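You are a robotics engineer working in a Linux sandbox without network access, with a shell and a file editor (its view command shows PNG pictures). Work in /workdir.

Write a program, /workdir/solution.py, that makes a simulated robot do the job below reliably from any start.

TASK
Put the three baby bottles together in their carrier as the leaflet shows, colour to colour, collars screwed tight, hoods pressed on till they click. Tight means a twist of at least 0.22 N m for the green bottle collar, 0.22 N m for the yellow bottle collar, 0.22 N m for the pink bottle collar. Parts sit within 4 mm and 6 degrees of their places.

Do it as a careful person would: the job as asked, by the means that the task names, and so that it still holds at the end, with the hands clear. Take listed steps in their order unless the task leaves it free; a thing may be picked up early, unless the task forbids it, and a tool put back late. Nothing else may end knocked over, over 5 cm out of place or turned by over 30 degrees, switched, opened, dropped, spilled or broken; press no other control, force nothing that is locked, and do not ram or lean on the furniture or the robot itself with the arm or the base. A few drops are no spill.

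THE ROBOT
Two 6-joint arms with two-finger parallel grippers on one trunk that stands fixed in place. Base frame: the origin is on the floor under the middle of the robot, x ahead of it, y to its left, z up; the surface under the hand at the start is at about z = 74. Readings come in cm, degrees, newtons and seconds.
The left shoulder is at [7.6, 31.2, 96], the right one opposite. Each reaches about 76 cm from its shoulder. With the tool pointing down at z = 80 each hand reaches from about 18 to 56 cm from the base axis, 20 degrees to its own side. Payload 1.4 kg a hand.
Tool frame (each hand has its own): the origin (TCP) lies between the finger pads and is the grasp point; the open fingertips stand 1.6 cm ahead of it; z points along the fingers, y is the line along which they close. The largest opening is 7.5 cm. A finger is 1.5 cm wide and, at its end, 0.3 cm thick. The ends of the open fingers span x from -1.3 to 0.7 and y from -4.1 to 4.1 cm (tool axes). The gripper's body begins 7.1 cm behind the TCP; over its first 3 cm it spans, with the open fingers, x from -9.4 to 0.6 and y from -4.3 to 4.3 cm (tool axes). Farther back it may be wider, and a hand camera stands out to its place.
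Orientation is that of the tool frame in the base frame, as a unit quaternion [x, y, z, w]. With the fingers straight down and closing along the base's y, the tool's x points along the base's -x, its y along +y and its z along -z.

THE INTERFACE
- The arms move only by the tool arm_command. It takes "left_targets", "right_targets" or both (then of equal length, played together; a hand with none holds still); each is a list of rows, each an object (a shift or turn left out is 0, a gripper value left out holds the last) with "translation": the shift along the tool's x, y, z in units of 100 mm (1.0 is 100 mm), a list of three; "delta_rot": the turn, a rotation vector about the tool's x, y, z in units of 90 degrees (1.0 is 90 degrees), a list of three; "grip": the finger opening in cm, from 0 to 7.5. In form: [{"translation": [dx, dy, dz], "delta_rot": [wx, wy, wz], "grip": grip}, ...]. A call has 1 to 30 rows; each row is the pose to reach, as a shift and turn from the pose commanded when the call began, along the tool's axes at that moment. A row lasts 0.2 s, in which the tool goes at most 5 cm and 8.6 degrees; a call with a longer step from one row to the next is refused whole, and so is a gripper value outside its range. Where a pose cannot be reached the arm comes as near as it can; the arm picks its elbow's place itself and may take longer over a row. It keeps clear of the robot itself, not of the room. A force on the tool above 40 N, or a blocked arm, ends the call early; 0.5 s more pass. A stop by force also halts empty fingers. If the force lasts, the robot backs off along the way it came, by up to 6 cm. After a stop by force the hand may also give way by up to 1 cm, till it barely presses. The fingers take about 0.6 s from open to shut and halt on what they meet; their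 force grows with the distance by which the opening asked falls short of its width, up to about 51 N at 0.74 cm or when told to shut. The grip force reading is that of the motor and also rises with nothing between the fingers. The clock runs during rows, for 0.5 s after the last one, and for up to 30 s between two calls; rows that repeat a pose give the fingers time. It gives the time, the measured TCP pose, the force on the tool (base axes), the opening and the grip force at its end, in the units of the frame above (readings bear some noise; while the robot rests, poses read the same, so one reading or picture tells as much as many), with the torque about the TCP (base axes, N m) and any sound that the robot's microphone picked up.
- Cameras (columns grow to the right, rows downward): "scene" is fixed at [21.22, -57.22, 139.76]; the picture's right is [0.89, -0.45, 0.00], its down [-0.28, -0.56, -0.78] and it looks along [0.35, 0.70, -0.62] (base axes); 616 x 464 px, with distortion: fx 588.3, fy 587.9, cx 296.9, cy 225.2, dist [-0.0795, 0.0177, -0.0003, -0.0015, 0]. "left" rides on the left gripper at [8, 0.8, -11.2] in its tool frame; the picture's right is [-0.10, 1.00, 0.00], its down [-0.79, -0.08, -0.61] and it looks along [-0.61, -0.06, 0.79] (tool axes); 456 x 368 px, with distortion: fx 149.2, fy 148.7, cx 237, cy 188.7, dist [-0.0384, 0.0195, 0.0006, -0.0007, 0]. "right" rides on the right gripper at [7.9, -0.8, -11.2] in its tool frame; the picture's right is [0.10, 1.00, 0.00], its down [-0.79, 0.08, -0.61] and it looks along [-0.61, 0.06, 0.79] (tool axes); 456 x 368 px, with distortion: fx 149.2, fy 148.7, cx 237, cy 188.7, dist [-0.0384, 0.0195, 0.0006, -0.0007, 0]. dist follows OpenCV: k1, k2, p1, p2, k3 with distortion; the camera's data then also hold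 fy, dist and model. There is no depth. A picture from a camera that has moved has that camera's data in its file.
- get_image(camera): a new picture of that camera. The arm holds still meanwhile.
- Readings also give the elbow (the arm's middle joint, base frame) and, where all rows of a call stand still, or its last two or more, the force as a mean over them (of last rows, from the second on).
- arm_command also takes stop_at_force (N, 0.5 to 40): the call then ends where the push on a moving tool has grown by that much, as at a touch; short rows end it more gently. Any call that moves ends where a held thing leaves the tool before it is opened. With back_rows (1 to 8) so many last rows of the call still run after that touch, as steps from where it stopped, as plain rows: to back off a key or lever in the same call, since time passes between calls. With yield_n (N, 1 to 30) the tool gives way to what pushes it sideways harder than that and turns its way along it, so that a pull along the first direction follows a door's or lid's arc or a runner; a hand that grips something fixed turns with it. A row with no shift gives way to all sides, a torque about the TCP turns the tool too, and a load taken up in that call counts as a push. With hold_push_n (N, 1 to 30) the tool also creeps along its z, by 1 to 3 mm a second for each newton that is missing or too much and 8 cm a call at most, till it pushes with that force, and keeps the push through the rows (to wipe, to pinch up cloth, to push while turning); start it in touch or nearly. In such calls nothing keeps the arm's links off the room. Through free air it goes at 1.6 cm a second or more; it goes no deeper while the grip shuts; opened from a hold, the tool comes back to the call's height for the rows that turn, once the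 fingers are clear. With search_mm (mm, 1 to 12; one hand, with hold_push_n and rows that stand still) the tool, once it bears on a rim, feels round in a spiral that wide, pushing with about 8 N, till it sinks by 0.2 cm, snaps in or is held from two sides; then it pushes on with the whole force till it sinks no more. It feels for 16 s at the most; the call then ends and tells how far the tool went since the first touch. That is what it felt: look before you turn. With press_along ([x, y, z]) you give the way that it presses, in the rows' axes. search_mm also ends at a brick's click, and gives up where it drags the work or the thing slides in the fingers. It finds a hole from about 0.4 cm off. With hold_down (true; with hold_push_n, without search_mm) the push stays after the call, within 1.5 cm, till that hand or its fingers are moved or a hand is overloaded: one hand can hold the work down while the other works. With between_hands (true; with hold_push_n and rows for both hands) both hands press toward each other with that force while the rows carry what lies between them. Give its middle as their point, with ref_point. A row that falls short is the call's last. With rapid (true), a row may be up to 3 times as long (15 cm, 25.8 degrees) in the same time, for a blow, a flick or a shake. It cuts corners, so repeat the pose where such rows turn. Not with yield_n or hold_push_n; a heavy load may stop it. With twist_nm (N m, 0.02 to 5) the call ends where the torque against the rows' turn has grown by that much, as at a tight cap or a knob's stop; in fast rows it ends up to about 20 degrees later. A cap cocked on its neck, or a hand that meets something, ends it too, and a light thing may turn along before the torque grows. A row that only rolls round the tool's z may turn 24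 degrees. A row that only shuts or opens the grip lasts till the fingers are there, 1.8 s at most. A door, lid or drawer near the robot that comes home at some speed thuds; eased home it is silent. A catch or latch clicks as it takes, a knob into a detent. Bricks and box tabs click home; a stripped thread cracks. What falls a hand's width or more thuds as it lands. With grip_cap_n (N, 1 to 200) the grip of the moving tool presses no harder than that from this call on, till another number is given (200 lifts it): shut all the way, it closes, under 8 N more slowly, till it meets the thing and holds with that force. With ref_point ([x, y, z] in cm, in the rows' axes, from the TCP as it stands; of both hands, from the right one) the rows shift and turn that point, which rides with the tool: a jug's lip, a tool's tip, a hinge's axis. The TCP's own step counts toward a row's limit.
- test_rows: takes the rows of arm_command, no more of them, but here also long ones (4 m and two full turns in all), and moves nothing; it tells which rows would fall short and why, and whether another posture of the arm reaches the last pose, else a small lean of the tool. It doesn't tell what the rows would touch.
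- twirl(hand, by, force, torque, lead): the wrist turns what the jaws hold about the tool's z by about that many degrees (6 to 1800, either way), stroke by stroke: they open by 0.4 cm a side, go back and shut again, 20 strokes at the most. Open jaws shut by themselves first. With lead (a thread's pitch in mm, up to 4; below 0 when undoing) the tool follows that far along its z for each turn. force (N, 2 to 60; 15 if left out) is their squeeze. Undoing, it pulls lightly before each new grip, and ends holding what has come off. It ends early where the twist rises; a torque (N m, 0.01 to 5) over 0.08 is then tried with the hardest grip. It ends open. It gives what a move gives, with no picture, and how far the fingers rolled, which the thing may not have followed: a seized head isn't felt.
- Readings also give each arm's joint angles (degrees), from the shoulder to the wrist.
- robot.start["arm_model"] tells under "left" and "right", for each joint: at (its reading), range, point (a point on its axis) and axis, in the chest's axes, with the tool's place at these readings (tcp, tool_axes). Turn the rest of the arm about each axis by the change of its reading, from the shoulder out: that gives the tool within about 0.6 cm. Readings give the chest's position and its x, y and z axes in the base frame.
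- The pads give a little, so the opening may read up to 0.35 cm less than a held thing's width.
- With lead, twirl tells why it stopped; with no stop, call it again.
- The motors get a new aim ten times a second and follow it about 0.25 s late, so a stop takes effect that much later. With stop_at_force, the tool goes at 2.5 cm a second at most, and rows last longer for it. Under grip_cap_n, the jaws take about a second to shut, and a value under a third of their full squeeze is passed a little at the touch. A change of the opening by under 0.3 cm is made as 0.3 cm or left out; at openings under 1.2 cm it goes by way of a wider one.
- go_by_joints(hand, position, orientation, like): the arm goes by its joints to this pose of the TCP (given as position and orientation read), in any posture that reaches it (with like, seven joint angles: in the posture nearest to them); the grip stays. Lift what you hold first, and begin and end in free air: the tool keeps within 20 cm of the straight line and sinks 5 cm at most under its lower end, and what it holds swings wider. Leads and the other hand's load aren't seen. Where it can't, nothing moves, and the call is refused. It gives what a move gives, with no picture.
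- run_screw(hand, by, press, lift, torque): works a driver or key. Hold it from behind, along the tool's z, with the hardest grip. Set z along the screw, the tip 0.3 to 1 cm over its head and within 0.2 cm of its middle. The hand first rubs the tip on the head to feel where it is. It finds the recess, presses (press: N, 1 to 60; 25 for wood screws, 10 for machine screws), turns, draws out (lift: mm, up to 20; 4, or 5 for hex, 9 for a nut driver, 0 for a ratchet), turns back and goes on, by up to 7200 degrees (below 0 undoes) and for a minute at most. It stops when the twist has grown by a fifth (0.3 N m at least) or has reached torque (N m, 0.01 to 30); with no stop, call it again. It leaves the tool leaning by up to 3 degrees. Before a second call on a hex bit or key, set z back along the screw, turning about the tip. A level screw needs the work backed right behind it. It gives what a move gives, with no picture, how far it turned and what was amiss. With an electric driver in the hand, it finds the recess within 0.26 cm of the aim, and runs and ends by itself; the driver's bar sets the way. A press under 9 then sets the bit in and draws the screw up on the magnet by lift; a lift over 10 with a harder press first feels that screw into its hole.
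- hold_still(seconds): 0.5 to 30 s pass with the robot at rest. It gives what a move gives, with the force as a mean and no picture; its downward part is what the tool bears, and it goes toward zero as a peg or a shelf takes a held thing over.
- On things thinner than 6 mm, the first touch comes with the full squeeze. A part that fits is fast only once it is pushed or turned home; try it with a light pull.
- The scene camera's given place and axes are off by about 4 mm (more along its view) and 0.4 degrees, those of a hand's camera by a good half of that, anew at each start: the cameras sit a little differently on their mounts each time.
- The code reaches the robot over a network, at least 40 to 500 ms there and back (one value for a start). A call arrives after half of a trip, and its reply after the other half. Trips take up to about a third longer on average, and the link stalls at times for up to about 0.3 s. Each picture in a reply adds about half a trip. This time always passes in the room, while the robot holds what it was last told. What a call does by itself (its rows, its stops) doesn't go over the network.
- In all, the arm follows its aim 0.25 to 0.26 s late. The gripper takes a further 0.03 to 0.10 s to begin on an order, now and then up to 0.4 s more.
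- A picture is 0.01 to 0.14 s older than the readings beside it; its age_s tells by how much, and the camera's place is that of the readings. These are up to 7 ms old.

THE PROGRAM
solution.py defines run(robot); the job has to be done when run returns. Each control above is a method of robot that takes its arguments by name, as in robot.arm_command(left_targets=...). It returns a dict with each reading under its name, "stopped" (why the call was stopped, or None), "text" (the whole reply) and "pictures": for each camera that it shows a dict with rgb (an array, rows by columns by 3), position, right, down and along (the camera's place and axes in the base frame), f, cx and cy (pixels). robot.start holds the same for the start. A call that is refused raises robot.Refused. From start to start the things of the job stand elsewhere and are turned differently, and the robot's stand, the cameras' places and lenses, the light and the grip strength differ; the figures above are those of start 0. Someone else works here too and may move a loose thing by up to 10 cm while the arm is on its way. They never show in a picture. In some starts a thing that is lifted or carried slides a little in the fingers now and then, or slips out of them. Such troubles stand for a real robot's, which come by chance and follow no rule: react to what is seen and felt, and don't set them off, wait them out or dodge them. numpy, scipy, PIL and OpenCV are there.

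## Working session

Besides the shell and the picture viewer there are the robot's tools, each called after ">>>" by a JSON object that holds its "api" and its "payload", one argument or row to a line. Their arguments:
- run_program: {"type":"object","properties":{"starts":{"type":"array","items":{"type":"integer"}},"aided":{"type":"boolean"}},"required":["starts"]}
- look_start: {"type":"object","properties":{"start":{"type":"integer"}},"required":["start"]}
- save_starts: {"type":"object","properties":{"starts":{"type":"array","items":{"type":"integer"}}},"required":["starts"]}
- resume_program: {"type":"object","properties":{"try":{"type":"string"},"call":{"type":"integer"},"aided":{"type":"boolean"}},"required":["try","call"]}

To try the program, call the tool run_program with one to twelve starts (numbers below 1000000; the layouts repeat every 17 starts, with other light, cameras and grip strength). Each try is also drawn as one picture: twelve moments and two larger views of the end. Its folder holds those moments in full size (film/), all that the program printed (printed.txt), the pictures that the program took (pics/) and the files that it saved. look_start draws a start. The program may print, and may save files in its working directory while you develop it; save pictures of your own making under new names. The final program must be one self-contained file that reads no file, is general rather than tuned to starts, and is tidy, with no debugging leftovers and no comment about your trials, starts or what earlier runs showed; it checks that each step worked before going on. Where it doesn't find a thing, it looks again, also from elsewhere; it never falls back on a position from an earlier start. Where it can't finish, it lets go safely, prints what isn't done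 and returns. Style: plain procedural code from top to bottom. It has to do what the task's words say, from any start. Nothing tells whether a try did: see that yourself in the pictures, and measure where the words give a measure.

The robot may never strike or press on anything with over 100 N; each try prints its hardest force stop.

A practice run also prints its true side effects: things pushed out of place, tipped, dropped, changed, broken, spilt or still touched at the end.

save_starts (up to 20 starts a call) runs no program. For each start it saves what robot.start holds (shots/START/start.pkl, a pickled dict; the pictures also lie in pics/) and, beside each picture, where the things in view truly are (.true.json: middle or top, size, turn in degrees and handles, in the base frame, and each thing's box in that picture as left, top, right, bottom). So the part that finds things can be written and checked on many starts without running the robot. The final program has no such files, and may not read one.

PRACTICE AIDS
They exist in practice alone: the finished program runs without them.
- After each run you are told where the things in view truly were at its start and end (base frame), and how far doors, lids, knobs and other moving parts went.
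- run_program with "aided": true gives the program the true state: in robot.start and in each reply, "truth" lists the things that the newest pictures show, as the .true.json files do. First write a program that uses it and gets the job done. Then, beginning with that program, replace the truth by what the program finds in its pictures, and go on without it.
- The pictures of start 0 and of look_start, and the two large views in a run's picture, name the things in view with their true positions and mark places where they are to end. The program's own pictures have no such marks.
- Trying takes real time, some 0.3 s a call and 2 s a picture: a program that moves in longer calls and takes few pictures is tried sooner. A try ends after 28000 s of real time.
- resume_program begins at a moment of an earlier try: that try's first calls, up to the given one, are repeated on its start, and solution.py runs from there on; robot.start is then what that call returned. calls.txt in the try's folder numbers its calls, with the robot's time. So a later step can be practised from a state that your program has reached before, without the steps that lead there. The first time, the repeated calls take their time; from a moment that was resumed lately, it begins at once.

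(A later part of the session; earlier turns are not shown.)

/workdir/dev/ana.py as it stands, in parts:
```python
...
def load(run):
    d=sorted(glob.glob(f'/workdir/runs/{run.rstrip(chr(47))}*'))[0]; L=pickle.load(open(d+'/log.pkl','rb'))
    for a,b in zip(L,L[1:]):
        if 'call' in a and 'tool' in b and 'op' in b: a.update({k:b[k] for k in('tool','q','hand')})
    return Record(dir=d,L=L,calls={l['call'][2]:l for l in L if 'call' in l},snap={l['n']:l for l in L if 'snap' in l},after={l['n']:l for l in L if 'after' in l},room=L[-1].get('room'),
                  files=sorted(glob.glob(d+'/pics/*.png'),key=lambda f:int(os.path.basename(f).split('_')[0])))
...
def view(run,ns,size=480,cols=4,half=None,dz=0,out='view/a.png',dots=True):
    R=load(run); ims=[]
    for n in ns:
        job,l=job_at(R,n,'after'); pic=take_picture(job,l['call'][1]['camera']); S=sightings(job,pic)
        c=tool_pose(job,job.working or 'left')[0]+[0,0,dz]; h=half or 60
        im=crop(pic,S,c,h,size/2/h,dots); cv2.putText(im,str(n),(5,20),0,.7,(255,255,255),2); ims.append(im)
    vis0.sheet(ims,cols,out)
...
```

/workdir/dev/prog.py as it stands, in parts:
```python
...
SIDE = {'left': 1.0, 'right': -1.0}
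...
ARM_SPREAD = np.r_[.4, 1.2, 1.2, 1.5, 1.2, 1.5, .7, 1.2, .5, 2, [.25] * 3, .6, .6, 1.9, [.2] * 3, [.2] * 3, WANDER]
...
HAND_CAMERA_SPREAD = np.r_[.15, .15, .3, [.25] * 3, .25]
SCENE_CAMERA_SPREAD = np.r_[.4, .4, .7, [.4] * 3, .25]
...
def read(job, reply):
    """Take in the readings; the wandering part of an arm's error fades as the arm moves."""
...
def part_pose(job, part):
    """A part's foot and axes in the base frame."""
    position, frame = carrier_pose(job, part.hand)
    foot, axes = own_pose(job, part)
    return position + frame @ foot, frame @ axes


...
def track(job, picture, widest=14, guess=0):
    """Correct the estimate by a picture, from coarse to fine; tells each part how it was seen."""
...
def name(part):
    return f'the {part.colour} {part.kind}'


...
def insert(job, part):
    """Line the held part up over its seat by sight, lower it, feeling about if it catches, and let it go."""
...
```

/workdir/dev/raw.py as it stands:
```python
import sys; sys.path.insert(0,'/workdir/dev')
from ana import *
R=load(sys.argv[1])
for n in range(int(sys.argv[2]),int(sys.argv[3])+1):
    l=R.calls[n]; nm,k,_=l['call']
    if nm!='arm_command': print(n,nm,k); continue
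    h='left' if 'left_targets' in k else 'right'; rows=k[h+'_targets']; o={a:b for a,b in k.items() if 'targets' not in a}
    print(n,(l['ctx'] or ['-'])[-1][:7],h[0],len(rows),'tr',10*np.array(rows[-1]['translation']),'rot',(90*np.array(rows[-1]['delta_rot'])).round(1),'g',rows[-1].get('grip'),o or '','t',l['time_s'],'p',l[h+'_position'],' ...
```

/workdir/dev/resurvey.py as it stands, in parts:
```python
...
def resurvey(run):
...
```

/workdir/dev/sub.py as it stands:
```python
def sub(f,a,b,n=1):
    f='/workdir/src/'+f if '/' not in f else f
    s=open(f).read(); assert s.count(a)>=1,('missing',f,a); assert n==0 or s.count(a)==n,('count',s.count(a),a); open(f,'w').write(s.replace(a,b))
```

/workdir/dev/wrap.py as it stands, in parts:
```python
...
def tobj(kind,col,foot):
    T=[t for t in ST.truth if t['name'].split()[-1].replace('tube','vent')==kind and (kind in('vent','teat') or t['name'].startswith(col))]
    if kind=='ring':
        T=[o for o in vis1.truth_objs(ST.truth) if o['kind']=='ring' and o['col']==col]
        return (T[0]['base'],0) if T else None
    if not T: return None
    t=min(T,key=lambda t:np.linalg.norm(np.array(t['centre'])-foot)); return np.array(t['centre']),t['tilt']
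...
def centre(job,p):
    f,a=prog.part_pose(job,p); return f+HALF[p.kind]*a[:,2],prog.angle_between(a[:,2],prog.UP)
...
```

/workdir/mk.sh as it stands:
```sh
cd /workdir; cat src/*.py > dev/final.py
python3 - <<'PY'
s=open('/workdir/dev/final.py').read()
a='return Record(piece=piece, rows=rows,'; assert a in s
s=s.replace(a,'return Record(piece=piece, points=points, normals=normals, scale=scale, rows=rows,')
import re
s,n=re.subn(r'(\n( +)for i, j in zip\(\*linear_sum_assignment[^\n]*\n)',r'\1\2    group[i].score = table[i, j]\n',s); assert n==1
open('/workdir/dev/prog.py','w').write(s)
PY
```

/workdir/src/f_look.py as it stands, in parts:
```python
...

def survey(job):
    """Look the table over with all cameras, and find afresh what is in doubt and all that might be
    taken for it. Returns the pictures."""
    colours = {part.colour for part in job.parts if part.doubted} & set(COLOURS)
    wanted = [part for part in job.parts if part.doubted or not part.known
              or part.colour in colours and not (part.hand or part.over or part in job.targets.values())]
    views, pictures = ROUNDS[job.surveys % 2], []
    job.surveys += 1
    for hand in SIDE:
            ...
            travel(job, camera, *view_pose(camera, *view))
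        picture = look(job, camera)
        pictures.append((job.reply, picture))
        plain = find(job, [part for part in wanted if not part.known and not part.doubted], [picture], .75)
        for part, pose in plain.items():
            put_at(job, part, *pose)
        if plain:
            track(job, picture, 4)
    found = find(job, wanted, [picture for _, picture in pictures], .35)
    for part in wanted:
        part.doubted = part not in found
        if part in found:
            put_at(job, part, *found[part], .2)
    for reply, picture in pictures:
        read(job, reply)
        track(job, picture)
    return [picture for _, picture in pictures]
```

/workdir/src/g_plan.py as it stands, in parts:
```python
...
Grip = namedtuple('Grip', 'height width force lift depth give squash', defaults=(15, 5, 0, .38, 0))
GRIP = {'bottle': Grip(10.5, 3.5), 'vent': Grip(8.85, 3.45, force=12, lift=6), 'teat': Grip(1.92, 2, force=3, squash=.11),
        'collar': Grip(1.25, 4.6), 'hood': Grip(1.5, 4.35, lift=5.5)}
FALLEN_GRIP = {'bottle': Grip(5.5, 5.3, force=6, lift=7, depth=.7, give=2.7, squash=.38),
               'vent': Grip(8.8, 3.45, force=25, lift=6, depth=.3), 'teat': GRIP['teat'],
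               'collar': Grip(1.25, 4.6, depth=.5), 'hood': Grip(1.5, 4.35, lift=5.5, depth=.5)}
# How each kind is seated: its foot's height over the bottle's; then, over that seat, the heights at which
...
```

>>> {"api": "resume_program", "payload": {
  "try": "048_start20",
  "call": 364,
  "aided": true
}}

```text
start 20: the program ran to its end; ended at 2843 s after 965 calls; force stops 4, the hardest at 48 N; side effects: dc green hood on the floor; picture: runs/049_start20/film.png
truly, at the start (base frame, cm): bottle carrier middle [44.0, 11.5, 75.9], turned -168.0 degrees; green sleeved bottle middle [49.5, 30.6, 79.6], turned -100.0 degrees; vent tube middle [27.9, 41.2, 79.3], turned -126.0 degrees; teat middle [43.6, -13.6, 76.1], turned 110.0 degrees; yellow sleeved bottle middle [40.0, -1.8, 79.6], turned 80.0 degrees; vent tube middle [33.2, 37.4, 79.3], turned -126.0 degrees; teat middle [46.9, -19.6, 76.1], turned -110.0 degrees; pink sleeved bottle middle [23.6, 18.7, 79.6], turned 159.0 degrees; vent tube middle [38.4, 33.7, 79.3], turned -126.0 degrees; teat middle [31.8, -29.7, 76.1], turned -70.0 degrees; green bottle collar middle [53.8, -33.2, 75.3], turned 91.0 degrees; green bottle hood middle [31.6, -17.1, 76.0], turned 79.0 degrees; yellow bottle collar middle [51.0, -5.3, 75.3], turned 173.0 degrees; yellow bottle hood middle [29.0, -39.6, 76.0], turned 102.0 degrees; pink bottle collar middle [26.2, 2.4, 75.3], turned -146.0 degrees; pink bottle hood middle [24.8, -7.4, 76.0], turned -172.0 degrees
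truly, at the end (base frame, cm): bottle carrier middle [44.2, 11.6, 75.9], turned -168.0 degrees; green sleeved bottle middle [51.9, 13.2, 80.3], turned -135.0 degrees; vent tube middle [52.0, 13.1, 81.9], turned 173.0 degrees; teat middle [52.0, 13.2, 88.1], turned 53.0 degrees; yellow sleeved bottle middle [44.2, 11.5, 80.3], turned -25.0 degrees; pink sleeved bottle middle [36.4, 10.0, 80.3], turned 149.0 degrees; green bottle collar middle [51.9, 13.2, 86.2], turned -127.0 degrees; yellow bottle collar middle [44.2, 11.5, 86.2], turned 153.0 degrees; yellow bottle hood middle [44.2, 11.5, 88.9], turned -149.0 degrees; pink bottle collar middle [36.4, 10.0, 86.2], turned 14.0 degrees; pink bottle hood middle [36.4, 10.0, 88.9], turned -101.0 degrees; bottle leaflet middle [69.6, 4.7, 87.3], turned -92.0 degrees; drying stand middle [33.2, 37.5, 76.5], turned -125.0 degrees; teal baby t-shirt middle [44.0, -70.7, 76.0], its own corners (two of the hem, then the upper outer ends) [[41.7, -72.0, 74.1], [36.6, -64.7, 75.0], [39.9, -68.6, 74.8], [51.9, -77.4, 74.1]], the middle of its top edge [44.2, -59.0, 74.2], 32% lying open
Trouble: forced drop
Trouble: the fingers missed the white teat
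Trouble: the right arm was stopped: stopped in row 1 (right hand): the force on the tool passed its limit at 40 N (the readings are from after the stop); the commanded pose is now the measured one
Trouble: forced drop
Trouble: the right arm was stopped: stopped in row 1 (right hand): the force on the tool passed its limit at 40 N (the readings are from after the stop); the commanded pose is now the measured one
Trouble: the right arm was stopped: stopped in row 1 (right hand): the force on the tool passed its limit at 40 N (the readings are from after the stop); the commanded pose is now the measured one
Trouble: forced drop
Trouble: forced drop
Trouble: no hand can take the green hood to its place
Trouble: no hand can take the green hood to its place
Trouble: the green hood does not sit right
Trouble: the green bottle is not to be seen where it was
Trouble: the green bottle is not to be seen where it was
Trouble: the left arm was stopped: stopped in row 4 (left hand): the force on the tool passed its limit at 48 N (the readings are from after the stop); the commanded pose is now the measured one
Trouble: the green bottle is not to be seen where it was
Trouble: the green bottle is not to be seen where it was
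(l['what']):prog.STEPS.index(last)+1 if last else None]: prog.carry_out(job,k)
                                                                                                 ~~~~~~~~~~~~~~^^^^^^^
  File "/workdir/dev/prog.py", line 1791, in carry_out
    insist(job, finish, part.target)
    ~~~~~~^^^^^^^^^^^^^^^^^^^^^^^^^^
  File "/workdir/dev/prog.py", line 1693, in insist
    raise job.upset
  File "/workdir/dev/prog.py", line 1683, in attempt
    return action(job, *arguments)
  File "/workdir/dev/wrap.py", line 47, in g
    try: r=f(job,*a,**k)
           ~^^^^^^^^^^^^
  File "/workdir/dev/prog.py", line 1617, in press_hood
    confirm(job, hand, bottle, place)
    ~~~~~~~^^^^^^^^^^^^^^^^^^^^^^^^^^
  File "/workdir/dev/prog.py", line 1433, in confirm
    raise RuntimeError(f'{name(part)} is not to be seen where it was')
RuntimeError: the green bottle is not to be seen where it was
```

```bash
cd /workdir; grep "FORCED\|LANDED\|TROUBLE\|sought\|plan\|picked\|set_down\|insert\|PRESS\|SLIP" runs/049_start20/trace.txt | sed 's/ way \[[^]]*\]//; s/array//; s/  */ /g; s/(the readings.*//' | cut -c1-130 
```

```text
364 plan left lean 45 yaw 285 cost 3.5 at [ 33.18 -29.73 74.07] detour []
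375 picked 1.79
375 FORCED DROP teat [ 36. -14. 74.] 6 -55
381 LANDED (([ 29.5, -14.3, 75.1]), 110)
381 TROUBLE forced drop
382 SLIP teat [ 35.83 -13.96 80.54]
402 sought white teat [ 32.28 -12.82 75.93] lying -133 centre [ 30.94 -14.24 75.23] true (([ 29.5, -14.3, 75.1]), 110)
402 plan right lean -90 yaw 180 cost 20.6 at [ 32.28 -12.82 75.93] lying -133 detour ['[49.4 3.4 75.87] lying -135']
416 TROUBLE the fingers missed the white teat
440 sought white teat [ 32.34 -12.75 75.95] lying -133 centre [ 31. -14.17 75.24] true (([ 29.6, -14.2, 75.1]), 110)
440 plan right lean -90 yaw 180 cost 22.0 at [ 32.34 -12.75 75.95] lying -133 detour ['[49.4 3.4 75.87] lying -135']
455 TROUBLE the right arm was stopped: stopped in row 1 (right hand): the force on the tool passed its limit at 40 N 
458 plan left lean 30 yaw 330 cost 1.5 at [ 44.97 -13.6 74.05] detour []
472 picked 2.01
472 FORCED DROP teat [ 42. -12. 74.] 6 -55
476 LANDED (([ 41.5, -11. , 76.1]), 0)
476 TROUBLE forced drop
477 SLIP teat [ 41.66 -11.98 80.17]
499 sought white teat [ 42.83 -11.04 74.03] centre [ 42.83 -11.04 76.1 ] true (([ 41.5, -11. , 76.1]), 0)
499 plan left lean 20 yaw 315 cost 0.6 at [ 42.83 -11.04 74.03] detour []
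512 picked 2.01
512 insert
530 plan right lean 30 yaw 15 cost 1.5 at [ 48.23 -19.68 74.04] detour []
542 picked 1.79
542 insert
559 plan right lean -80 yaw 180 cost 23.4 at [ 32.5 -12.83 75.98] lying -134 detour ['[ 49.97 -14. 75.87] lying 180']
567 TROUBLE the right arm was stopped: stopped in row 1 (right hand): the force on the tool passed its limit at 40 N 
570 plan right lean -90 yaw 180 cost 23.6 at [ 32.52 -12.82 75.94] lying -134 detour ['[ 49.97 -14. 75.87] lying 180']
584 TROUBLE the right arm was stopped: stopped in row 1 (right hand): the force on the tool passed its limit at 40 N 
587 plan right lean -80 yaw 180 cost 24.8 at [ 32.48 -12.82 75.9 ] lying -134 detour ['[ 49.97 -14. 75.87] lying 180']
608 picked 2.01
608 set_down
620 plan right lean 20 yaw 30 cost 0.4 at [ 42.04 -12.09 74. ] detour []
633 picked 1.98
633 insert
651 plan right lean 45 yaw 0 cost 4.0 at [ 55.21 -33.27 73.94] detour []
663 picked 4.64
663 insert
763 plan left lean 30 yaw 315 cost 1.3 at [52.35 -5.31 73.97] detour []
776 picked 4.6
776 FORCED DROP collar [50. 0. 74.] 6 -55
781 LANDED (([52.5, 1.9, 75.3]), 0)
781 TROUBLE forced drop
782 SLIP collar [49.66 -0.08 80. ]
805 sought yellow collar [53.77 1.9 74. ] centre [53.77 1.9 75.3 ] true (([52.5, 1.9, 75.3]), 0)
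805 plan left lean 20 yaw 0 cost 1.5 at [53.77 1.9 74. ] detour []
818 picked 4.56
818 insert
914 plan left lean 10 yaw 285 cost 0.5 at [27.54 2.4 74.06] detour []
927 picked 4.52
927 insert
1018 plan left lean 30 yaw 300 cost 1.4 at [ 31.3 -22.6 73.98] detour []
1032 picked 4.26
1032 FORCED DROP hood [50. 0. 74.] 6 -55
1036 LANDED (([39.2, 2.1, 76. ]), 180)
1036 TROUBLE forced drop
1037 SLIP hood [49.45 -0.28 80.07]
1060 sought green hood [39.77 3.89 76.24] lying -61 centre [40.73 2.13 76.23] true (([39.2, 2.1, 76. ]), 180)
1060 TROUBLE no hand can take the green hood to its place
1084 sought green hood [39.77 3.83 76.23] lying -60 centre [40.77 2.09 76.23] true (([39.2, 2.1, 76. ]), 180)
1084 TROUBLE no hand can take the green hood to its place
1108 sought green hood [39.71 3.88 76.23] lying -61 centre [40.69 2.13 76.23] true (([39.2, 2.1, 76. ]), 180)
1108 plan right lean 35 yaw 300 cost 2.6 at [ 30.32 -39.49 74.02] detour []
1119 picked 4.29
1119 insert
1137 PRESS yellow
1152 plan left lean 5 yaw 285 cost 0.5 at [26.17 -7.39 74.04] detour []
1166 picked 4.33
1166 insert
1186 PRESS pink
1197 plan left lean 25 yaw 30 cost 6.2 at [40.93 1.87 74. ] detour []
1209 picked 4.33
1209 insert
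1231 TROUBLE the green hood does not sit right
1232 plan left lean 15 yaw 345 cost 3.0 at [53.16 13.3 85.62] detour []
1235 picked 6.5
1235 PRESS green
1237 TROUBLE the green bottle is not to be seen where it was
1259 sought green bottle LOST centre [53.69 13.04 80.32] true (([52.5, 13. , 80.6]), 7)
1259 sought yellow bottle [45.45 11.42 74.68] centre [45.45 11.42 80.28] true (([44.2, 11.5, 80.3]), 0)
1259 sought pink bottle [37.65 9.95 74.72] centre [37.65 9.94 80.32] true (([36.4, 10. , 80.3]), 0)
1259 PRESS green
1262 TROUBLE the green bottle is not to be seen where it was
1283 sought green bottle [54.19 12.87 74.74] centre [54.2 12.87 80.34] true (([52.5, 13. , 80.6]), 7)
1283 PRESS green
1300 TROUBLE the left arm was stopped: stopped in row 4 (left hand): the force on the tool passed its limit at 48 N 
1303 PRESS green
1305 TROUBLE the green bottle is not to be seen where it was
1326 sought green bottle LOST centre [54.2 12.87 80.34] true (([51.9, 13.2, 80.3]), 0)
1326 sought yellow bottle [45.45 11.43 74.68] centre [45.45 11.44 80.28] true (([44.2, 11.5, 80.3]), 0)
1326 sought pink bottle [37.66 9.97 74.72] centre [37.66 9.97 80.32] true (([36.4, 10. , 80.3]), 0)
1326 PRESS green
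1329 TROUBLE the green bottle is not to be seen where it was
```

```bash
cd /workdir; python3 dev/raw.py 049_start20 405 416 | grep -v get_image | sed 's/ g None//; s/rot \[[^]]*\]//; s/  */ /g' | cut -c1-140; python3 dev/raw.py 049_start20 450 455 | grep -v get_image | sed 's/ g None//; s/rot \[[^]]*\]//; s/  */ /g' | cut -c1-140;  python3 dev/raw.py 049_start20 564 567 | grep -v get_image | sed 's/ g None//; s/rot \[[^]]*\]//; s/  */ /g' | cut -c1-140; awk '($1>=402 && $1<=416)||($1>=587&&$1<=620)' runs/049_start20/trace.txt | grep "look\|lower" | cut -c1-100; python3 - <<'E'
import sys; sys.path.insert(0,'/workdir/dev')
from ana import *
R=load('049_start20')
for n in (409,410,453,454,566):
    if 'tool' in R.calls[n]: print(n,R.calls[n]['tool'][0])
ns=[n for n in R.after if 404<n<412 or 447<n<455]
view('049_start20',ns[:4],size=330,cols=4,half=45,dz=-1)
E
```

```text
405 pick r 9 tr [0.35 0.06 1.98] {'stop_at_force': 20} t 894.2 p [29.47, -14.65, 78.86] F [-0.1, -0.8, 2.4] op 4.22 0.0 
406 pick r 10 tr [0.94 0.03 2.39] {'stop_at_force': 20} t 897.0 p [29.24, -14.77, 76.33] F [-1.2, -1.7, 1.8] op 4.22 0.1 
408 settle r 6 tr [0.16 0.1 0.56] t 899.5 p [29.25, -14.7, 75.84] F [-0.5, -0.7, 2.8] op 4.22 0.2 
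409 pick r 2 tr [0. 0. 0.] g 0.0 {'grip_cap_n': 3} t 901.5 p [29.27, -14.6, 75.78] F [1.1, 0.3, 0.6] op 2.66 6.6 
410 pick r 2 tr [0. 0. 0.] g 4.1 t 902.8 p [29.25, -14.62, 75.77] F [1.8, -0.9, -0.7] op 4.1 0.0 
412 pick r 2 tr [0. 0. 0.] g 0.0 {'grip_cap_n': 3} t 905.3 p [29.26, -14.6, 75.78] F [-0.4, -1.1, 3.6] op 2.58 8.0 
413 pick r 2 tr [0. 0. 0.] g 4.1 t 907.1 p [29.27, -14.6, 75.79] F [0.5, -0.7, 0.4] op 4.14 0.0 
415 pick r 2 tr [0. 0. 0.] g 0.0 {'grip_cap_n': 3} t 910.1 p [29.27, -14.6, 75.79] F [0.7, 0.1, 0.1] op 2.43 1.3 
416 pick r 2 tr [0. 0. 0.] g 4.1 t 911.3 p [29.28, -14.62, 75.79] F [0.1, -0.3, 1.0] op 4.14 0.1 
450 pick r 2 tr [0. 0. 0.] g 0.0 {'grip_cap_n': 3} t 1004.9 p [29.32, -14.53, 75.75] F [-0.8, -0.6, 0.8] op 2.85 2.0 
451 pick r 2 tr [0. 0. 0.] g 4.1 t 1006.2 p [29.4, -14.45, 75.77] F [-2.8, -1.7, 1.4] op 4.14 0.0 
453 settle r 5 tr [-0.14 0.01 -0.24] t 1008.5 p [29.44, -14.39, 75.96] F [3.3, 2.2, -3.4] op 4.14 0.1 
454 settle r 5 tr [ 0.12 -0.01 -0.08] t 1010.3 p [29.4, -14.5, 76.0] F [-0.4, -0.4, -2.7] op 4.14 0.0 
455 pick r 2 tr [0. 0. 0.] g 0.0 {'grip_cap_n': 3} t 1012.1 p [29.38, -14.7, 76.07] F [-0.7, -1.1, 4.2] op 2.36 6.1 stopped in row 1 (right 
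564 pick r 10 tr [1.26 0.12 2.27] {'stop_at_force': 20} t 1265.6 p [29.51, -14.82, 76.15] F [-1.0, -0.1, 2.3] op 4.1 0.0 
566 settle r 6 tr [0.27 0.07 0.57] t 1268.1 p [29.47, -14.75, 75.51] F [-0.5, 0.4, 3.4] op 4.1 0.0 
567 pick r 2 tr [0. 0. 0.] g 0.0 {'grip_cap_n': 3} t 1270.0 p [29.59, -14.57, 75.57] F [-1.0, -0.2, 0.8] op 2.58 4.3 stopped in row 1 (right
402   look right 
404   look right teat 76/0.81 tilt 110.0/110 e[1.45 0.07 0.13]
407   look right teat 80/0.83 tilt 110.0/110 e[1.44 0.07 0.12]
411   look right teat 84/0.84 tilt 110.0/110 e[ 1.34 -0.02  0.12]
414   look right teat 84/0.88 tilt 110.0/110 e[ 1.33 -0.    0.11]
589   look right teat 74/0.78 tilt 109.9/110 e[1.45 0.09 0.09]
592   look right teat 80/0.96 tilt 109.9/110 e[1.45 0.1  0.07]
597   look right teat 38/1.00 tilt 109.8/110 e[1.43 0.09 0.05]
607   look right teat* 31/0.81 tilt 106.0/101 e[ 1.53  0.14 -0.05]
608   look scene teat* 0/0.00 tilt 106.0/101 e[ 1.53  0.14 -0.05]
610   look right teat* 36/0.97 tilt 32.1/30 e[ 1.38 -0.03 -0.24]
615   lower reached -0.16 F [-5.7 -1.1  3.2]
620   look right teat 40/1.00 tilt 0.0/0 e[ 1.34  0.01 -0.02]
409 [ 30.58 -14.54  75.94]
410 [ 30.56 -14.56  75.93]
453 [ 30.72 -14.3   76.12]
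454 [ 30.69 -14.41  76.16]
566 [ 30.7  -14.73  75.82]
```

View /workdir/view/a.png

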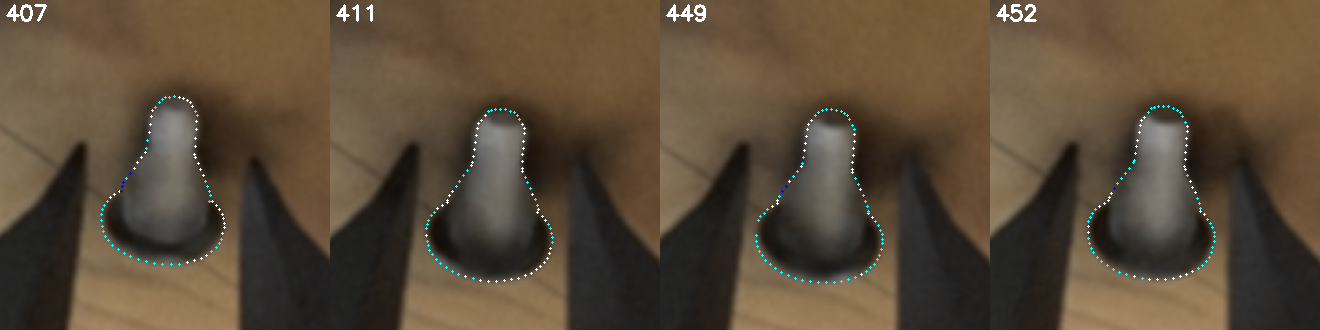

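```bash
cd /workdir; python3 - <<'E'
import sys,glob,re; sys.path.insert(0,'dev')
from sub import sub
sub('g_plan.py',"""'vent': Grip(8.8, 3.45, force=25, lift=6, depth=.3), 'teat': GRIP['teat'],""","""'vent': Grip(8.8, 3.45, force=25, lift=6, depth=.3),
               'teat': Grip(1.5, 3.1, force=3, depth=-.15, give=1.5, squash=.15),""")
import numpy as np
for d in sorted(glob.glob('runs/039*')+glob.glob('runs/04[18]*')):
    E=np.array([[float(x) for x in m.split()] for m in re.findall(r'look (?:left|right) (?:bottle|teat|collar|hood) [1-9]\d+/[01][^e]*e\[([^\]]*)\]',open(d+'/trace.txt').read())])
    print(d[5:],len(E),E[:2].mean(0).round(2),np.median(E,0).round(2),E.std(0).round(2))
E
sh mk.sh
```

```text
039_start15 67 [ 0.83  3.04 -0.01] [ 1.04  2.86 -0.01] [0.2  0.12 0.04]
039_start16 63 [ 0.26 -0.48 -0.04] [ 0.15 -0.53 -0.02] [0.1  0.08 0.04]
039_start17 71 [-0.66  0.44 -0.01] [-0.58  0.5  -0.01] [0.67 0.67 0.04]
039_start3 64 [-0.14 -0.66 -0.02] [ 0.02 -0.56  0.  ] [0.08 0.11 0.05]
039_start6 65 [0.7 0.6 0. ] [ 0.86  0.41 -0.01] [0.12 0.08 0.03]
039_start8 81 [-0.76 -1.27  0.03] [-0.76 -0.91 -0.03] [0.05 0.08 0.05]
041_start19 32 [-0.08 -0.02 -0.02] [-2.9   0.61  0.05] [1.03 0.23 0.04]
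041_start22 31 [ 0.1  -0.14 -0.02] [ 0.07 -0.15 -0.02] [0.92 0.82 0.09]
041_start28 28 [ 0.77 -0.3  -0.01] [ 0.68 -0.31  0.1 ] [1.28 0.48 0.08]
041_start29 43 [-0.08 -1.21 -0.01] [-2.78 -0.7   0.12] [1.24 0.19 0.07]
048_start20 17 [ 1.15 -0.04 -0.02] [1.24 0.06 0.02] [0.07 0.06 0.06]
048_start23 13 [0.55 0.4  0.  ] [0.55 0.3  0.  ] [0.06 0.05 0.04]
048_start25 16 [-0.17 -0.36 -0.04] [-0.13 -0.36  0.  ] [0.04 0.09 0.04]
```

```bash
cd /workdir; python3 - <<'E'
import sys; sys.path.insert(0,'/workdir/dev')
from ana import *
for r in ('039_start15','048_start20'):
    R=load(r); n=max(R.after); job=pickle.loads(R.after[n]['after']); c=[l for l in R.calls.values() if 'chest position' in l][0]
    print(r,c['chest position'],c['chest axes'])
    print(' scene',job.mean[job.cameras['scene']]/SCENE_CAMERA_SPREAD)
    for h in SIDE: print(' ',h,(job.mean[job.arms[h].slots]/ARM_SPREAD).round(1)[:22],'cam',(job.mean[job.cameras[h]]/HAND_CAMERA_SPREAD).round(1))
E
grep -m6 "look left [a-z]" runs/039_start15/trace.txt | cut -c1-100
```

```text
039_start15 [-0.0, -0.01, 96.01] [[1.0, 0.0, 0.0], [0.0, 1.0, 0.0], [0.0, 0.0, 1.0]]
 scene [ 2.41 -3.18  3.82 -1.37 -1.68 -1.19 -0.11]
  left [-2.  -0.2 -0.  -1.1 -0.5 -0.7  0.2  0.3  0.5  0.5  0.   0.8 -0.5  0.9  0.   0.4  1.   9.6  0.4  1.8 -2.2  1. ] cam [ 1.7 -0.3  0.  -0.2  0.2 -0.6 -0.3]
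  right [ 1.9  0.8 -1.7  2.5  2.   0.6  0.2  0.6  0.2  1.1 -2.6  2.8  1.7  0.  -0.7 -0.8  9.2  7.7 -0.   1.5 -0.1  1. ] cam [-0.1  0.7  1.2 -0.4 -0.2 -0.1 -0.1]
048_start20 [-0.01, 0.02, 96.01] [[1.0, 0.0, 0.0], [0.0, 1.0, 0.0], [0.0, 0.0, 1.0]]
 scene [-0.74 -2.69 -0.87 -1.54  0.47 -0.55 -0.26]
  left [ 0.1  0.1 -0.1 -1.6  0.2  0.2  0.2  0.3  0.4  0.8 -1.   0.3 -0.1  1.  -0.2 -0.4  0.7 -0.3 -0.1 -0.4 -3.6 -0.1] cam [ 0.1  0.8 -1.  -0.4  0.9 -0.6 -0.5]
  right [-0.9  0.3  0.1 -1.  -1.5 -0.6  0.2  0.1  0.6  0.4 -0.5 -0.2 -0.   0.1  0.2 -0.6  3.5 -0.3  0.3 -1.3 -4.4 -0.5] cam [ 0.2  0.6  0.9 -0.1  0.  -0.1 -0.2]
23   look left bottle 76/0.97 tilt 0.0/0 e[ 0.84  3.05 -0.01]
27   look left bottle 96/0.96 tilt 0.1/0 e[ 0.82  3.04 -0.01]
32   look left bottle* 98/1.00 tilt 1.8/1 e[0.85 3.05 0.13]
37   look left bottle* 71/1.00 tilt 0.6/1 e[ 1.04  3.09 -0.01] | ring 57/0.96 tilt 0.0/0 e[0.92 3.06
39   look left bottle* 58/1.00 tilt 0.7/0 e[ 1.07  3.09 -0.11] | ring 54/0.94 tilt 0.0/0 e[0.92 3.05
53   look left bottle 27/1.00 tilt 0.9/0 e[1.01 3.02 0.03] | ring 29/0.90 tilt 0.0/0 e[0.91 3.04 0.0
```

```bash
cd /workdir; cat dev/resurvey.py; python3 dev/resurvey.py 039_start15 048_start20 039_start8 039_start6 041_start29 2>&1 | cut -c1-220
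```

```text
"""replay the first survey of a run with the present code"""
import sys; sys.path.insert(0,'/workdir/dev')
from ana import *
def resurvey(run):
    R=load(run); ns=iter(sorted(R.after)[:9]); first=R.calls[min(R.calls)]; st={}
    job=new_job(Record(start=first if 'left_position' in first else R.calls[min(k for k in R.calls if 'left_position' in R.calls[k])]))
    order=sorted(R.after)[:9]; pos=[0]
    def advance(job,*a,**k):
        n=order[pos[0]]
        for c in sorted(R.calls):
            if (order[pos[0]-1] if pos[0] else 0)<c<n and 'left_position' in R.calls[c]: read(job,R.calls[c]); job.reply=R.calls[c]
    def get_image(camera):
        l=reply(R,order[pos[0]]); pos[0]+=1; return l
    job.robot=Record(get_image=get_image); prog.travel=advance; prog.park=advance
    prog.find_everything(job); return R,job
if __name__=='__main__':
  for run in sys.argv[1:]:
    R,job=resurvey(run); out=[]
    for h in SIDE:
        d=job.mean[job.cameras[h]]; out.append(f'{h} mount {d[:6]} sd {np.sqrt(np.diag(job.cov)[job.cameras[h]][:3])}')
    n0=[l['n'] for l in R.L if l.get('what')=='vent']; n0=n0[0] if n0 else 200
    print(run,*out, 'blocked' if min(job.room[tuple((part_pose(job,p)[0]-ROOM_CORNER)[:2].astype(int))][5] for p in job.parts)<2 else '',flush=True)
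039_start15 left mount [ 0.24 -0.   -0.27 -0.07  0.05  0.06] sd [0.06 0.06 0.03] right mount [ 0.    0.12  0.14 -0.02 -0.11  0.02] sd [0.06 0.06 0.03] 
048_start20 left mount [ 0.08  0.11 -0.3  -0.15  0.01 -0.12] sd [0.06 0.06 0.03] right mount [ 0.02  0.09  0.32 -0.14  0.06 -0.  ] sd [0.06 0.06 0.03] 
039_start8 left mount [ 0.22 -0.07  0.02 -0.08  0.18  0.06] sd [0.06 0.06 0.03] right mount [-0.   -0.   -0.39 -0.01 -0.04  0.15] sd [0.06 0.06 0.03] 
039_start6 left mount [ 0.13 -0.06 -0.14 -0.06  0.07 -0.26] sd [0.06 0.06 0.02] right mount [-0.07  0.06 -0.01 -0.13 -0.16 -0.06] sd [0.06 0.06 0.03] 
041_start29 left mount [ 0.11 -0.03  0.39 -0.06  0.   -0.13] sd [0.06 0.06 0.02] right mount [-0.01 -0.18 -0.05  0.04  0.05 -0.07] sd [0.06 0.06 0.03] 
```

```bash
cd /workdir; cat > dev/gauge.py <<'E'
import sys; sys.path.insert(0,'/workdir/dev')
from resurvey import *
import wrap
orig=prog.put_at
for run in sys.argv[2:]:
    out=[]
    for D in [float(x) for x in sys.argv[1].split(',')]:
        prog.put_at=lambda job,part,foot,axes,doubt=D: orig(job,part,foot,axes,doubt)
        R,job=resurvey(run); T={}
        for n in sorted(R.after)[:9]:
            for t in R.calls[n]['truth']: T[t['name'],tuple(t['centre'])]=t
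        wrap.ST.truth=list(T.values()); E=[];P=[]
        for p in job.parts:
            c=wrap.centre(job,p)[0]; t=wrap.tobj(p.kind,p.colour,c)
            if t and p.kind!='ring': E.append((c-t[0])[:2]); P.append(c[:2])
        E=np.array(E); P=np.array(P)-np.mean(P,0); g=np.median(E,0); r=E-g; J=np.c_[-P[:,1],P[:,0]]; w=(r*J).sum()/(J*J).sum(); r=r-w*J; d=np.linalg.norm(r,axis=1)
        chi=sum(((job.mean[job.arms[h].slots]/ARM_SPREAD)**2).sum() for h in SIDE)+((job.mean[job.cameras['scene']]/SCENE_CAMERA_SPREAD)**2).sum()
        out.append(f'g{g} rot {np.degrees(w):.1f} med {np.median(d):.2f} max {d.max():.2f} chi {chi:.0f}')
    print(run,' | '.join(out),'mx',[round(job.mean[job.cameras[h]][0],2) for h in SIDE],flush=True)
E
python3 dev/gauge.py 1,5 039_start15 048_start20 039_start8 039_start6 041_start29 039_start3 039_start16 & python3 dev/gauge.py 1,5 039_start17 041_start19 041_start22 048_start23 048_start25 038_start12 038_start14; wait
```

```text
039_start15 g[0.99 2.67] rot 0.8 med 0.27 max 0.48 chi 194 | g[0.42 0.2 ] rot -0.5 med 0.22 max 0.51 chi 35 mx [np.float64(0.24), np.float64(-0.01)]
039_start17 g[-0.47  0.46] rot 0.0 med 0.05 max 0.08 chi 38 | g[-0.69  0.11] rot 0.0 med 0.04 max 0.08 chi 30 mx [np.float64(-0.23), np.float64(0.05)]
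048_start20 g[1.33 0.02] rot 0.1 med 0.06 max 0.15 chi 29 | g[1.07 0.05] rot -0.1 med 0.06 max 0.16 chi 25 mx [np.float64(0.08), np.float64(0.02)]
041_start19 g[ 0.11 -0.09] rot 0.1 med 0.12 max 0.20 chi 34 | g[-0.3   0.18] rot -0.1 med 0.10 max 0.16 chi 26 mx [np.float64(-0.03), np.float64(0.09)]
039_start8 g[-0.76 -0.82] rot -0.0 med 0.12 max 0.29 chi 45 | g[-0.27 -0.08] rot 0.1 med 0.05 max 0.08 chi 25 mx [np.float64(0.23), np.float64(-0.0)]
039_start6 g[0.78 0.38] rot 0.3 med 0.18 max 0.28 chi 51 | g[0.55 0.14] rot -0.1 med 0.19 max 0.29 chi 37 mx [np.float64(0.13), np.float64(-0.08)]
041_start29 g[ 0.06 -1.01] rot -0.3 med 0.07 max 0.31 chi 26 | g[ 0.36 -0.48] rot -0.0 med 0.06 max 0.25 chi 21 mx [np.float64(0.11), np.float64(-0.01)]
039_start3 g[ 0.06 -0.68] rot 0.1 med 0.05 max 0.14 chi 41 | g[ 0.52 -0.27] rot 0.3 med 0.08 max 0.21 chi 27 mx [np.float64(0.16), np.float64(-0.01)]
039_start16 g[ 0.14 -0.53] rot -0.3 med 0.05 max 0.26 chi 33 | g[-0.02 -0.44] rot -0.5 med 0.05 max 0.28 chi 30 mx [np.float64(-0.11), np.float64(0.15)]Traceback (most recent call last):
  File "/workdir/dev/gauge.py", line 9, in <module>
    R,job=resurvey(run); T={}
          ~~~~~~~~^^^^^
  File "/workdir/dev/resurvey.py", line 15, in resurvey
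    prog.find_everything(job); return R,job
    ~~~~~~~~~~~~~~~~~~~~^^^^^
  File "/workdir/dev/prog.py", line 1727, in find_everything
    raise RuntimeError(f'{name(part)} is not to be found')
RuntimeError: the white teat is not to be found
```

```bash
cd /workdir; grep -m3 "SURVEY\|TROUBLE" runs/041_start22/trace.txt | cut -c1-300; python3 - <<'E'
import re
s=open('/workdir/dev/gauge.py').read()
s=s.replace("R,job=resurvey(run); T={}","T={}\n        try: R,job=resurvey(run)\n        except RuntimeError as e: out.append(str(e)); continue").replace(",'mx',[round(job.mean[job.cameras[h]][0],2) for h in SIDE]","")
open('/workdir/dev/gauge.py','w').write(s)
E
python3 dev/gauge.py 1,3,5 041_start22 048_start23 048_start25 038_start1 038_start11 & python3 dev/gauge.py 1,3,5 038_start12 038_start14 038_start4 037_start10 037_start2; wait
```

```text
20 SURVEY [('rg', 0.61), ('ry', 0.62), ('rp', 0.89), ('bg', 0.83), ('by', 0.81), ('bp', 0.82), ('vb', 1.0), ('vb', 0.94), ('vb', 0.92), ('tw', 0.93), ('tw', 0.92), ('tw', 0.85), ('cg', 0.8), ('cy', 0.74), ('cp', 0.82), ('hg', 0.81), ('hy', 0.86), ('hp', 0.84)]
37 TROUBLE the fingers missed the pink bottle
60 SURVEY [('bp', 0.91)]
041_start22 g[ 0.02 -0.04] rot -0.2 med 0.04 max 0.13 chi 38 | g[ 0.57 -0.2 ] rot -0.0 med 0.05 max 0.18 chi 26 | the white teat is not to be found
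038_start12 g[-0.29 -0.29] rot -0.3 med 0.05 max 0.12 chi 30 | g[ 0.19 -0.33] rot -0.1 med 0.09 max 0.26 chi 25 | g[ 0.33 -0.35] rot -0.1 med 0.09 max 0.25 chi 26
038_start14 g[0.72 0.44] rot 0.2 med 0.05 max 0.10 chi 35 | g[0.78 0.07] rot 0.0 med 0.05 max 0.12 chi 26 | g[ 0.78 -0.03] rot -0.0 med 0.04 max 0.07 chi 25
048_start23 g[0.64 0.26] rot 0.1 med 0.10 max 0.16 chi 44 | g[0.37 0.18] rot -0.1 med 0.11 max 0.26 chi 34 | g[0.34 0.16] rot -0.2 med 0.12 max 0.27 chi 33
048_start25 g[-0.07 -0.44] rot -0.0 med 0.10 max 0.16 chi 23 | g[-0.19 -0.27] rot 0.1 med 0.05 max 0.10 chi 22 | g[-0.26 -0.22] rot 0.1 med 0.07 max 0.11 chi 22
038_start4 g[-0.75 -0.55] rot 0.1 med 0.05 max 0.17 chi 24 | g[-0.78 -0.19] rot 0.1 med 0.05 max 0.16 chi 17 | g[-0.83 -0.11] rot 0.2 med 0.06 max 0.16 chi 17
038_start1 g[0.14 0.39] rot 0.3 med 0.09 max 0.12 chi 31 | g[0.02 0.17] rot 0.3 med 0.06 max 0.11 chi 32 | g[0.05 0.16] rot 0.4 med 0.07 max 0.10 chi 31
037_start10 g[0.44 0.29] rot 0.2 med 0.25 max 0.38 chi 38 | g[0.32 0.2 ] rot 0.1 med 0.19 max 0.27 chi 32 | g[0.27 0.17] rot 0.0 med 0.15 max 0.21 chi 30
037_start2 g[0.4  0.37] rot 0.4 med 0.16 max 0.29 chi 36 | g[0.23 0.36] rot 0.2 med 0.17 max 0.31 chi 30 | g[0.08 0.36] rot 0.1 med 0.16 max 0.44 chi 28
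038_start11 g[0.51 0.  ] rot 0.1 med 0.05 max 0.11 chi 10 | g[ 0.47 -0.01] rot 0.0 med 0.07 max 0.12 chi 11 | g[ 0.47 -0.01] rot 0.0 med 0.07 max 0.12 chi 11
```

```bash
cd /workdir; cat > dev/t.py <<'E'
import sys; sys.path.insert(0,'/workdir/dev')
from resurvey import *
import wrap
orig=prog.put_at; lk=prog.look; fd=prog.find
def look(job,cam):
    p=lk(job,cam); print(cam,'shown',[(q.kind[0]+q.colour[0],q.shown,round(float(q.fit),1)) for q in job.parts if q.known and q.fit<.5 and q.shown],sum(q.shown for q in job.parts),'teats',[part_pose(job,q)[0][:2].round(1) for q in job.parts if q.kind=='teat' and q.known],'doubted',[name(q) for q in job.parts if q.doubted]); return p
def find(job,parts,pics,thr,near=None):
    r=fd(job,parts,pics,thr,near)
    if r: print('  found',thr,[(q.kind[0]+q.colour[0],round(float(q.score),2))+((v[0][:2].round(1),) if q.kind=='teat' else ()) for q,v in r.items()])
    return r
prog.look=look; prog.find=find
prog.put_at=lambda job,part,foot,axes,doubt=5: orig(job,part,foot,axes,doubt)
try: resurvey('041_start22')
except RuntimeError as e: print(e)
R=load('041_start22'); print({tuple(t['centre']) for n in sorted(R.after)[:9] for t in R.calls[n]['truth'] if t['name']=='teat'})
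E
python3 dev/t.py | sed 's/array//g' | cut -c1-330
```

```text
scene shown [] 0 teats [] doubted []
  found 0.75 [('rg', 0.85), ('cg', 0.89), ('hg', 0.77), ('cy', 0.91), ('hy', 0.84), ('rp', 0.85), ('cp', 0.83), ('hp', 0.89), ('tw', 0.97, ([32. , 30.4])), ('tw', 0.96, ([23.2, 21.2])), ('tw', 0.96, ([61.2, -8.8]))]
left shown [] 207 teats [([32.5, 29.8]), ([23.9, 20.7]), ([62.1, -9.5])] doubted []
  found 0.75 [('bg', 0.86), ('ry', 0.78), ('by', 0.85), ('vb', 0.89), ('vb', 0.82)]
left shown [] 490 teats [([33.1, 30.1]), ([24.5, 21. ]), ([62.7, -9.2])] doubted []
  found 0.75 [('bp', 0.87), ('vb', 0.98)]
left shown [] 481 teats [([33.1, 30.1]), ([24.5, 21. ]), ([62.8, -9. ])] doubted []
left shown [('ry', 63, 0.2)] 532 teats [([33.1, 30.1]), ([24.5, 21. ]), ([62.8, -9. ])] doubted []
right shown [] 149 teats [([33. , 30.1]), ([24.4, 21. ]), ([62.6, -9.1])] doubted []
right shown [] 231 teats [([33. , 30.1]), ([24.4, 21. ]), ([62.6, -9.2])] doubted []
right shown [] 552 teats [([33. , 30.1]), ([24.4, 21. ]), ([62.5, -9.2])] doubted []
right shown [] 499 teats [([33., 30.]), ([24.4, 20.9]), ([62.5, -9.3])] doubted []
  found 0.35 [('rg', 0.6), ('bg', 0.78), ('cg', 0.73), ('hg', 0.7), ('ry', 0.54), ('by', 0.78), ('cy', 0.58), ('hy', 0.76), ('rp', 0.73), ('bp', 0.76), ('cp', 0.73), ('hp', 0.72), ('vb', 0.99), ('vb', 0.98), ('vb', 0.84), ('tw', 0.8, ([62.8, -9.2])), ('tw', 0.74, ([32.8, 30. ]))]
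the white teat is not to be found
{(61.8, -8.8, 76.1), (23.6, 21.1, 76.1), (32.2, 30.2, 76.1)}
```

```bash
cd /workdir; python3 - <<'E'
import sys; sys.path.insert(0,'dev')
from sub import sub
sub('f_look.py','''def survey(job):''','''def review(job, pictures):
    """Go through earlier pictures again, each with its readings, and with what is known by now."""
    for reply, picture in pictures:
        read(job, reply)
        track(job, picture)


def survey(job):''')
sub('f_look.py','''    for reply, picture in pictures:
        read(job, reply)
        track(job, picture)
    return [picture''','''    review(job, pictures)
    return [picture''')
sub('f_look.py','''    found = find(job, wanted, [picture''','''    review(job, pictures)
    found = find(job, wanted, [picture''')
E
sh mk.sh; sed -i 's/out.append(f.g{g} rot {np.degrees(w):.1f} med/out.append(f"minscore {min(p.score for p in job.parts):.2f} teat {min(p.score for p in job.parts if p.kind==chr(116)+chr(101)+chr(97)+chr(116)):.2f} "+f'"'"'g{g} med/' dev/gauge.py
python3 dev/gauge.py 1,3,5 041_start22 039_start15 048_start23 039_start8 039_start6 & python3 dev/gauge.py 1,3,5 038_start12 038_start14 037_start10 037_start2 041_start29; wait
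```

```text
041_start22 minscore 0.67 teat 0.98 g[ 0.18 -0.09] med 0.05 max 0.19 chi 38 | minscore 0.67 teat 0.98 g[ 0.59 -0.21] med 0.05 max 0.16 chi 29 | minscore 0.63 teat 0.97 g[ 0.72 -0.27] med 0.04 max 0.15 chi 29
038_start12 minscore 0.53 teat 0.93 g[-0.11 -0.32] med 0.09 max 0.23 chi 34 | minscore 0.53 teat 0.93 g[ 0.3  -0.41] med 0.12 max 0.30 chi 27 | minscore 0.54 teat 0.92 g[ 0.42 -0.44] med 0.11 max 0.28 chi 27
039_start15 minscore 0.63 teat 0.96 g[0.52 2.  ] med 0.26 max 0.46 chi 146 | minscore 0.62 teat 0.97 g[ 0.2  -0.01] med 0.11 max 0.25 chi 39 | minscore 0.63 teat 0.96 g[ 0.14 -0.2 ] med 0.09 max 0.35 chi 35
038_start14 minscore 0.60 teat 0.97 g[0.64 0.32] med 0.04 max 0.09 chi 37 | minscore 0.66 teat 0.97 g[ 0.66 -0.29] med 0.05 max 0.07 chi 25 | minscore 0.64 teat 0.97 g[ 0.64 -0.39] med 0.05 max 0.09 chi 24
048_start23 minscore 0.68 teat 0.98 g[0.35 0.2 ] med 0.07 max 0.18 chi 40 | minscore 0.66 teat 0.98 g[0.01 0.11] med 0.06 max 0.14 chi 34 | minscore 0.67 teat 0.98 g[-0.06  0.09] med 0.05 max 0.14 chi 33
037_start10 minscore 0.48 teat 0.97 g[0.24 0.19] med 0.19 max 0.27 chi 33 | minscore 0.47 teat 0.95 g[-0.1   0.05] med 0.17 max 0.29 chi 29 | minscore 0.47 teat 0.97 g[-0.12  0.02] med 0.17 max 0.29 chi 29
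039_start8 minscore 0.65 teat 0.96 g[-0.54 -0.69] med 0.08 max 0.14 chi 44 | minscore 0.64 teat 0.97 g[-0.12 -0.12] med 0.06 max 0.14 chi 30 | minscore 0.65 teat 0.98 g[-0.05  0.05] med 0.05 max 0.10 chi 29
037_start2 minscore 0.52 teat 0.91 g[0.19 0.31] med 0.15 max 0.24 chi 35 | minscore 0.53 teat 0.93 g[-0.13  0.3 ] med 0.14 max 0.25 chi 29 | minscore 0.51 teat 0.91 g[-0.2   0.33] med 0.13 max 0.23 chi 28
039_start6 minscore 0.46 teat 0.94 g[0.59 0.33] med 0.15 max 0.31 chi 45 | minscore 0.47 teat 0.97 g[0.12 0.1 ] med 0.11 max 0.17 chi 34 | minscore 0.47 teat 0.97 g[0.02 0.08] med 0.08 max 0.15 chi 34
041_start29 minscore 0.59 teat 0.98 g[ 0.16 -0.94] med 0.06 max 0.13 chi 26 | minscore 0.55 teat 0.98 g[ 0.31 -0.55] med 0.07 max 0.13 chi 22 | minscore 0.57 teat 0.97 g[ 0.35 -0.54] med 0.06 max 0.15 chi 22
```

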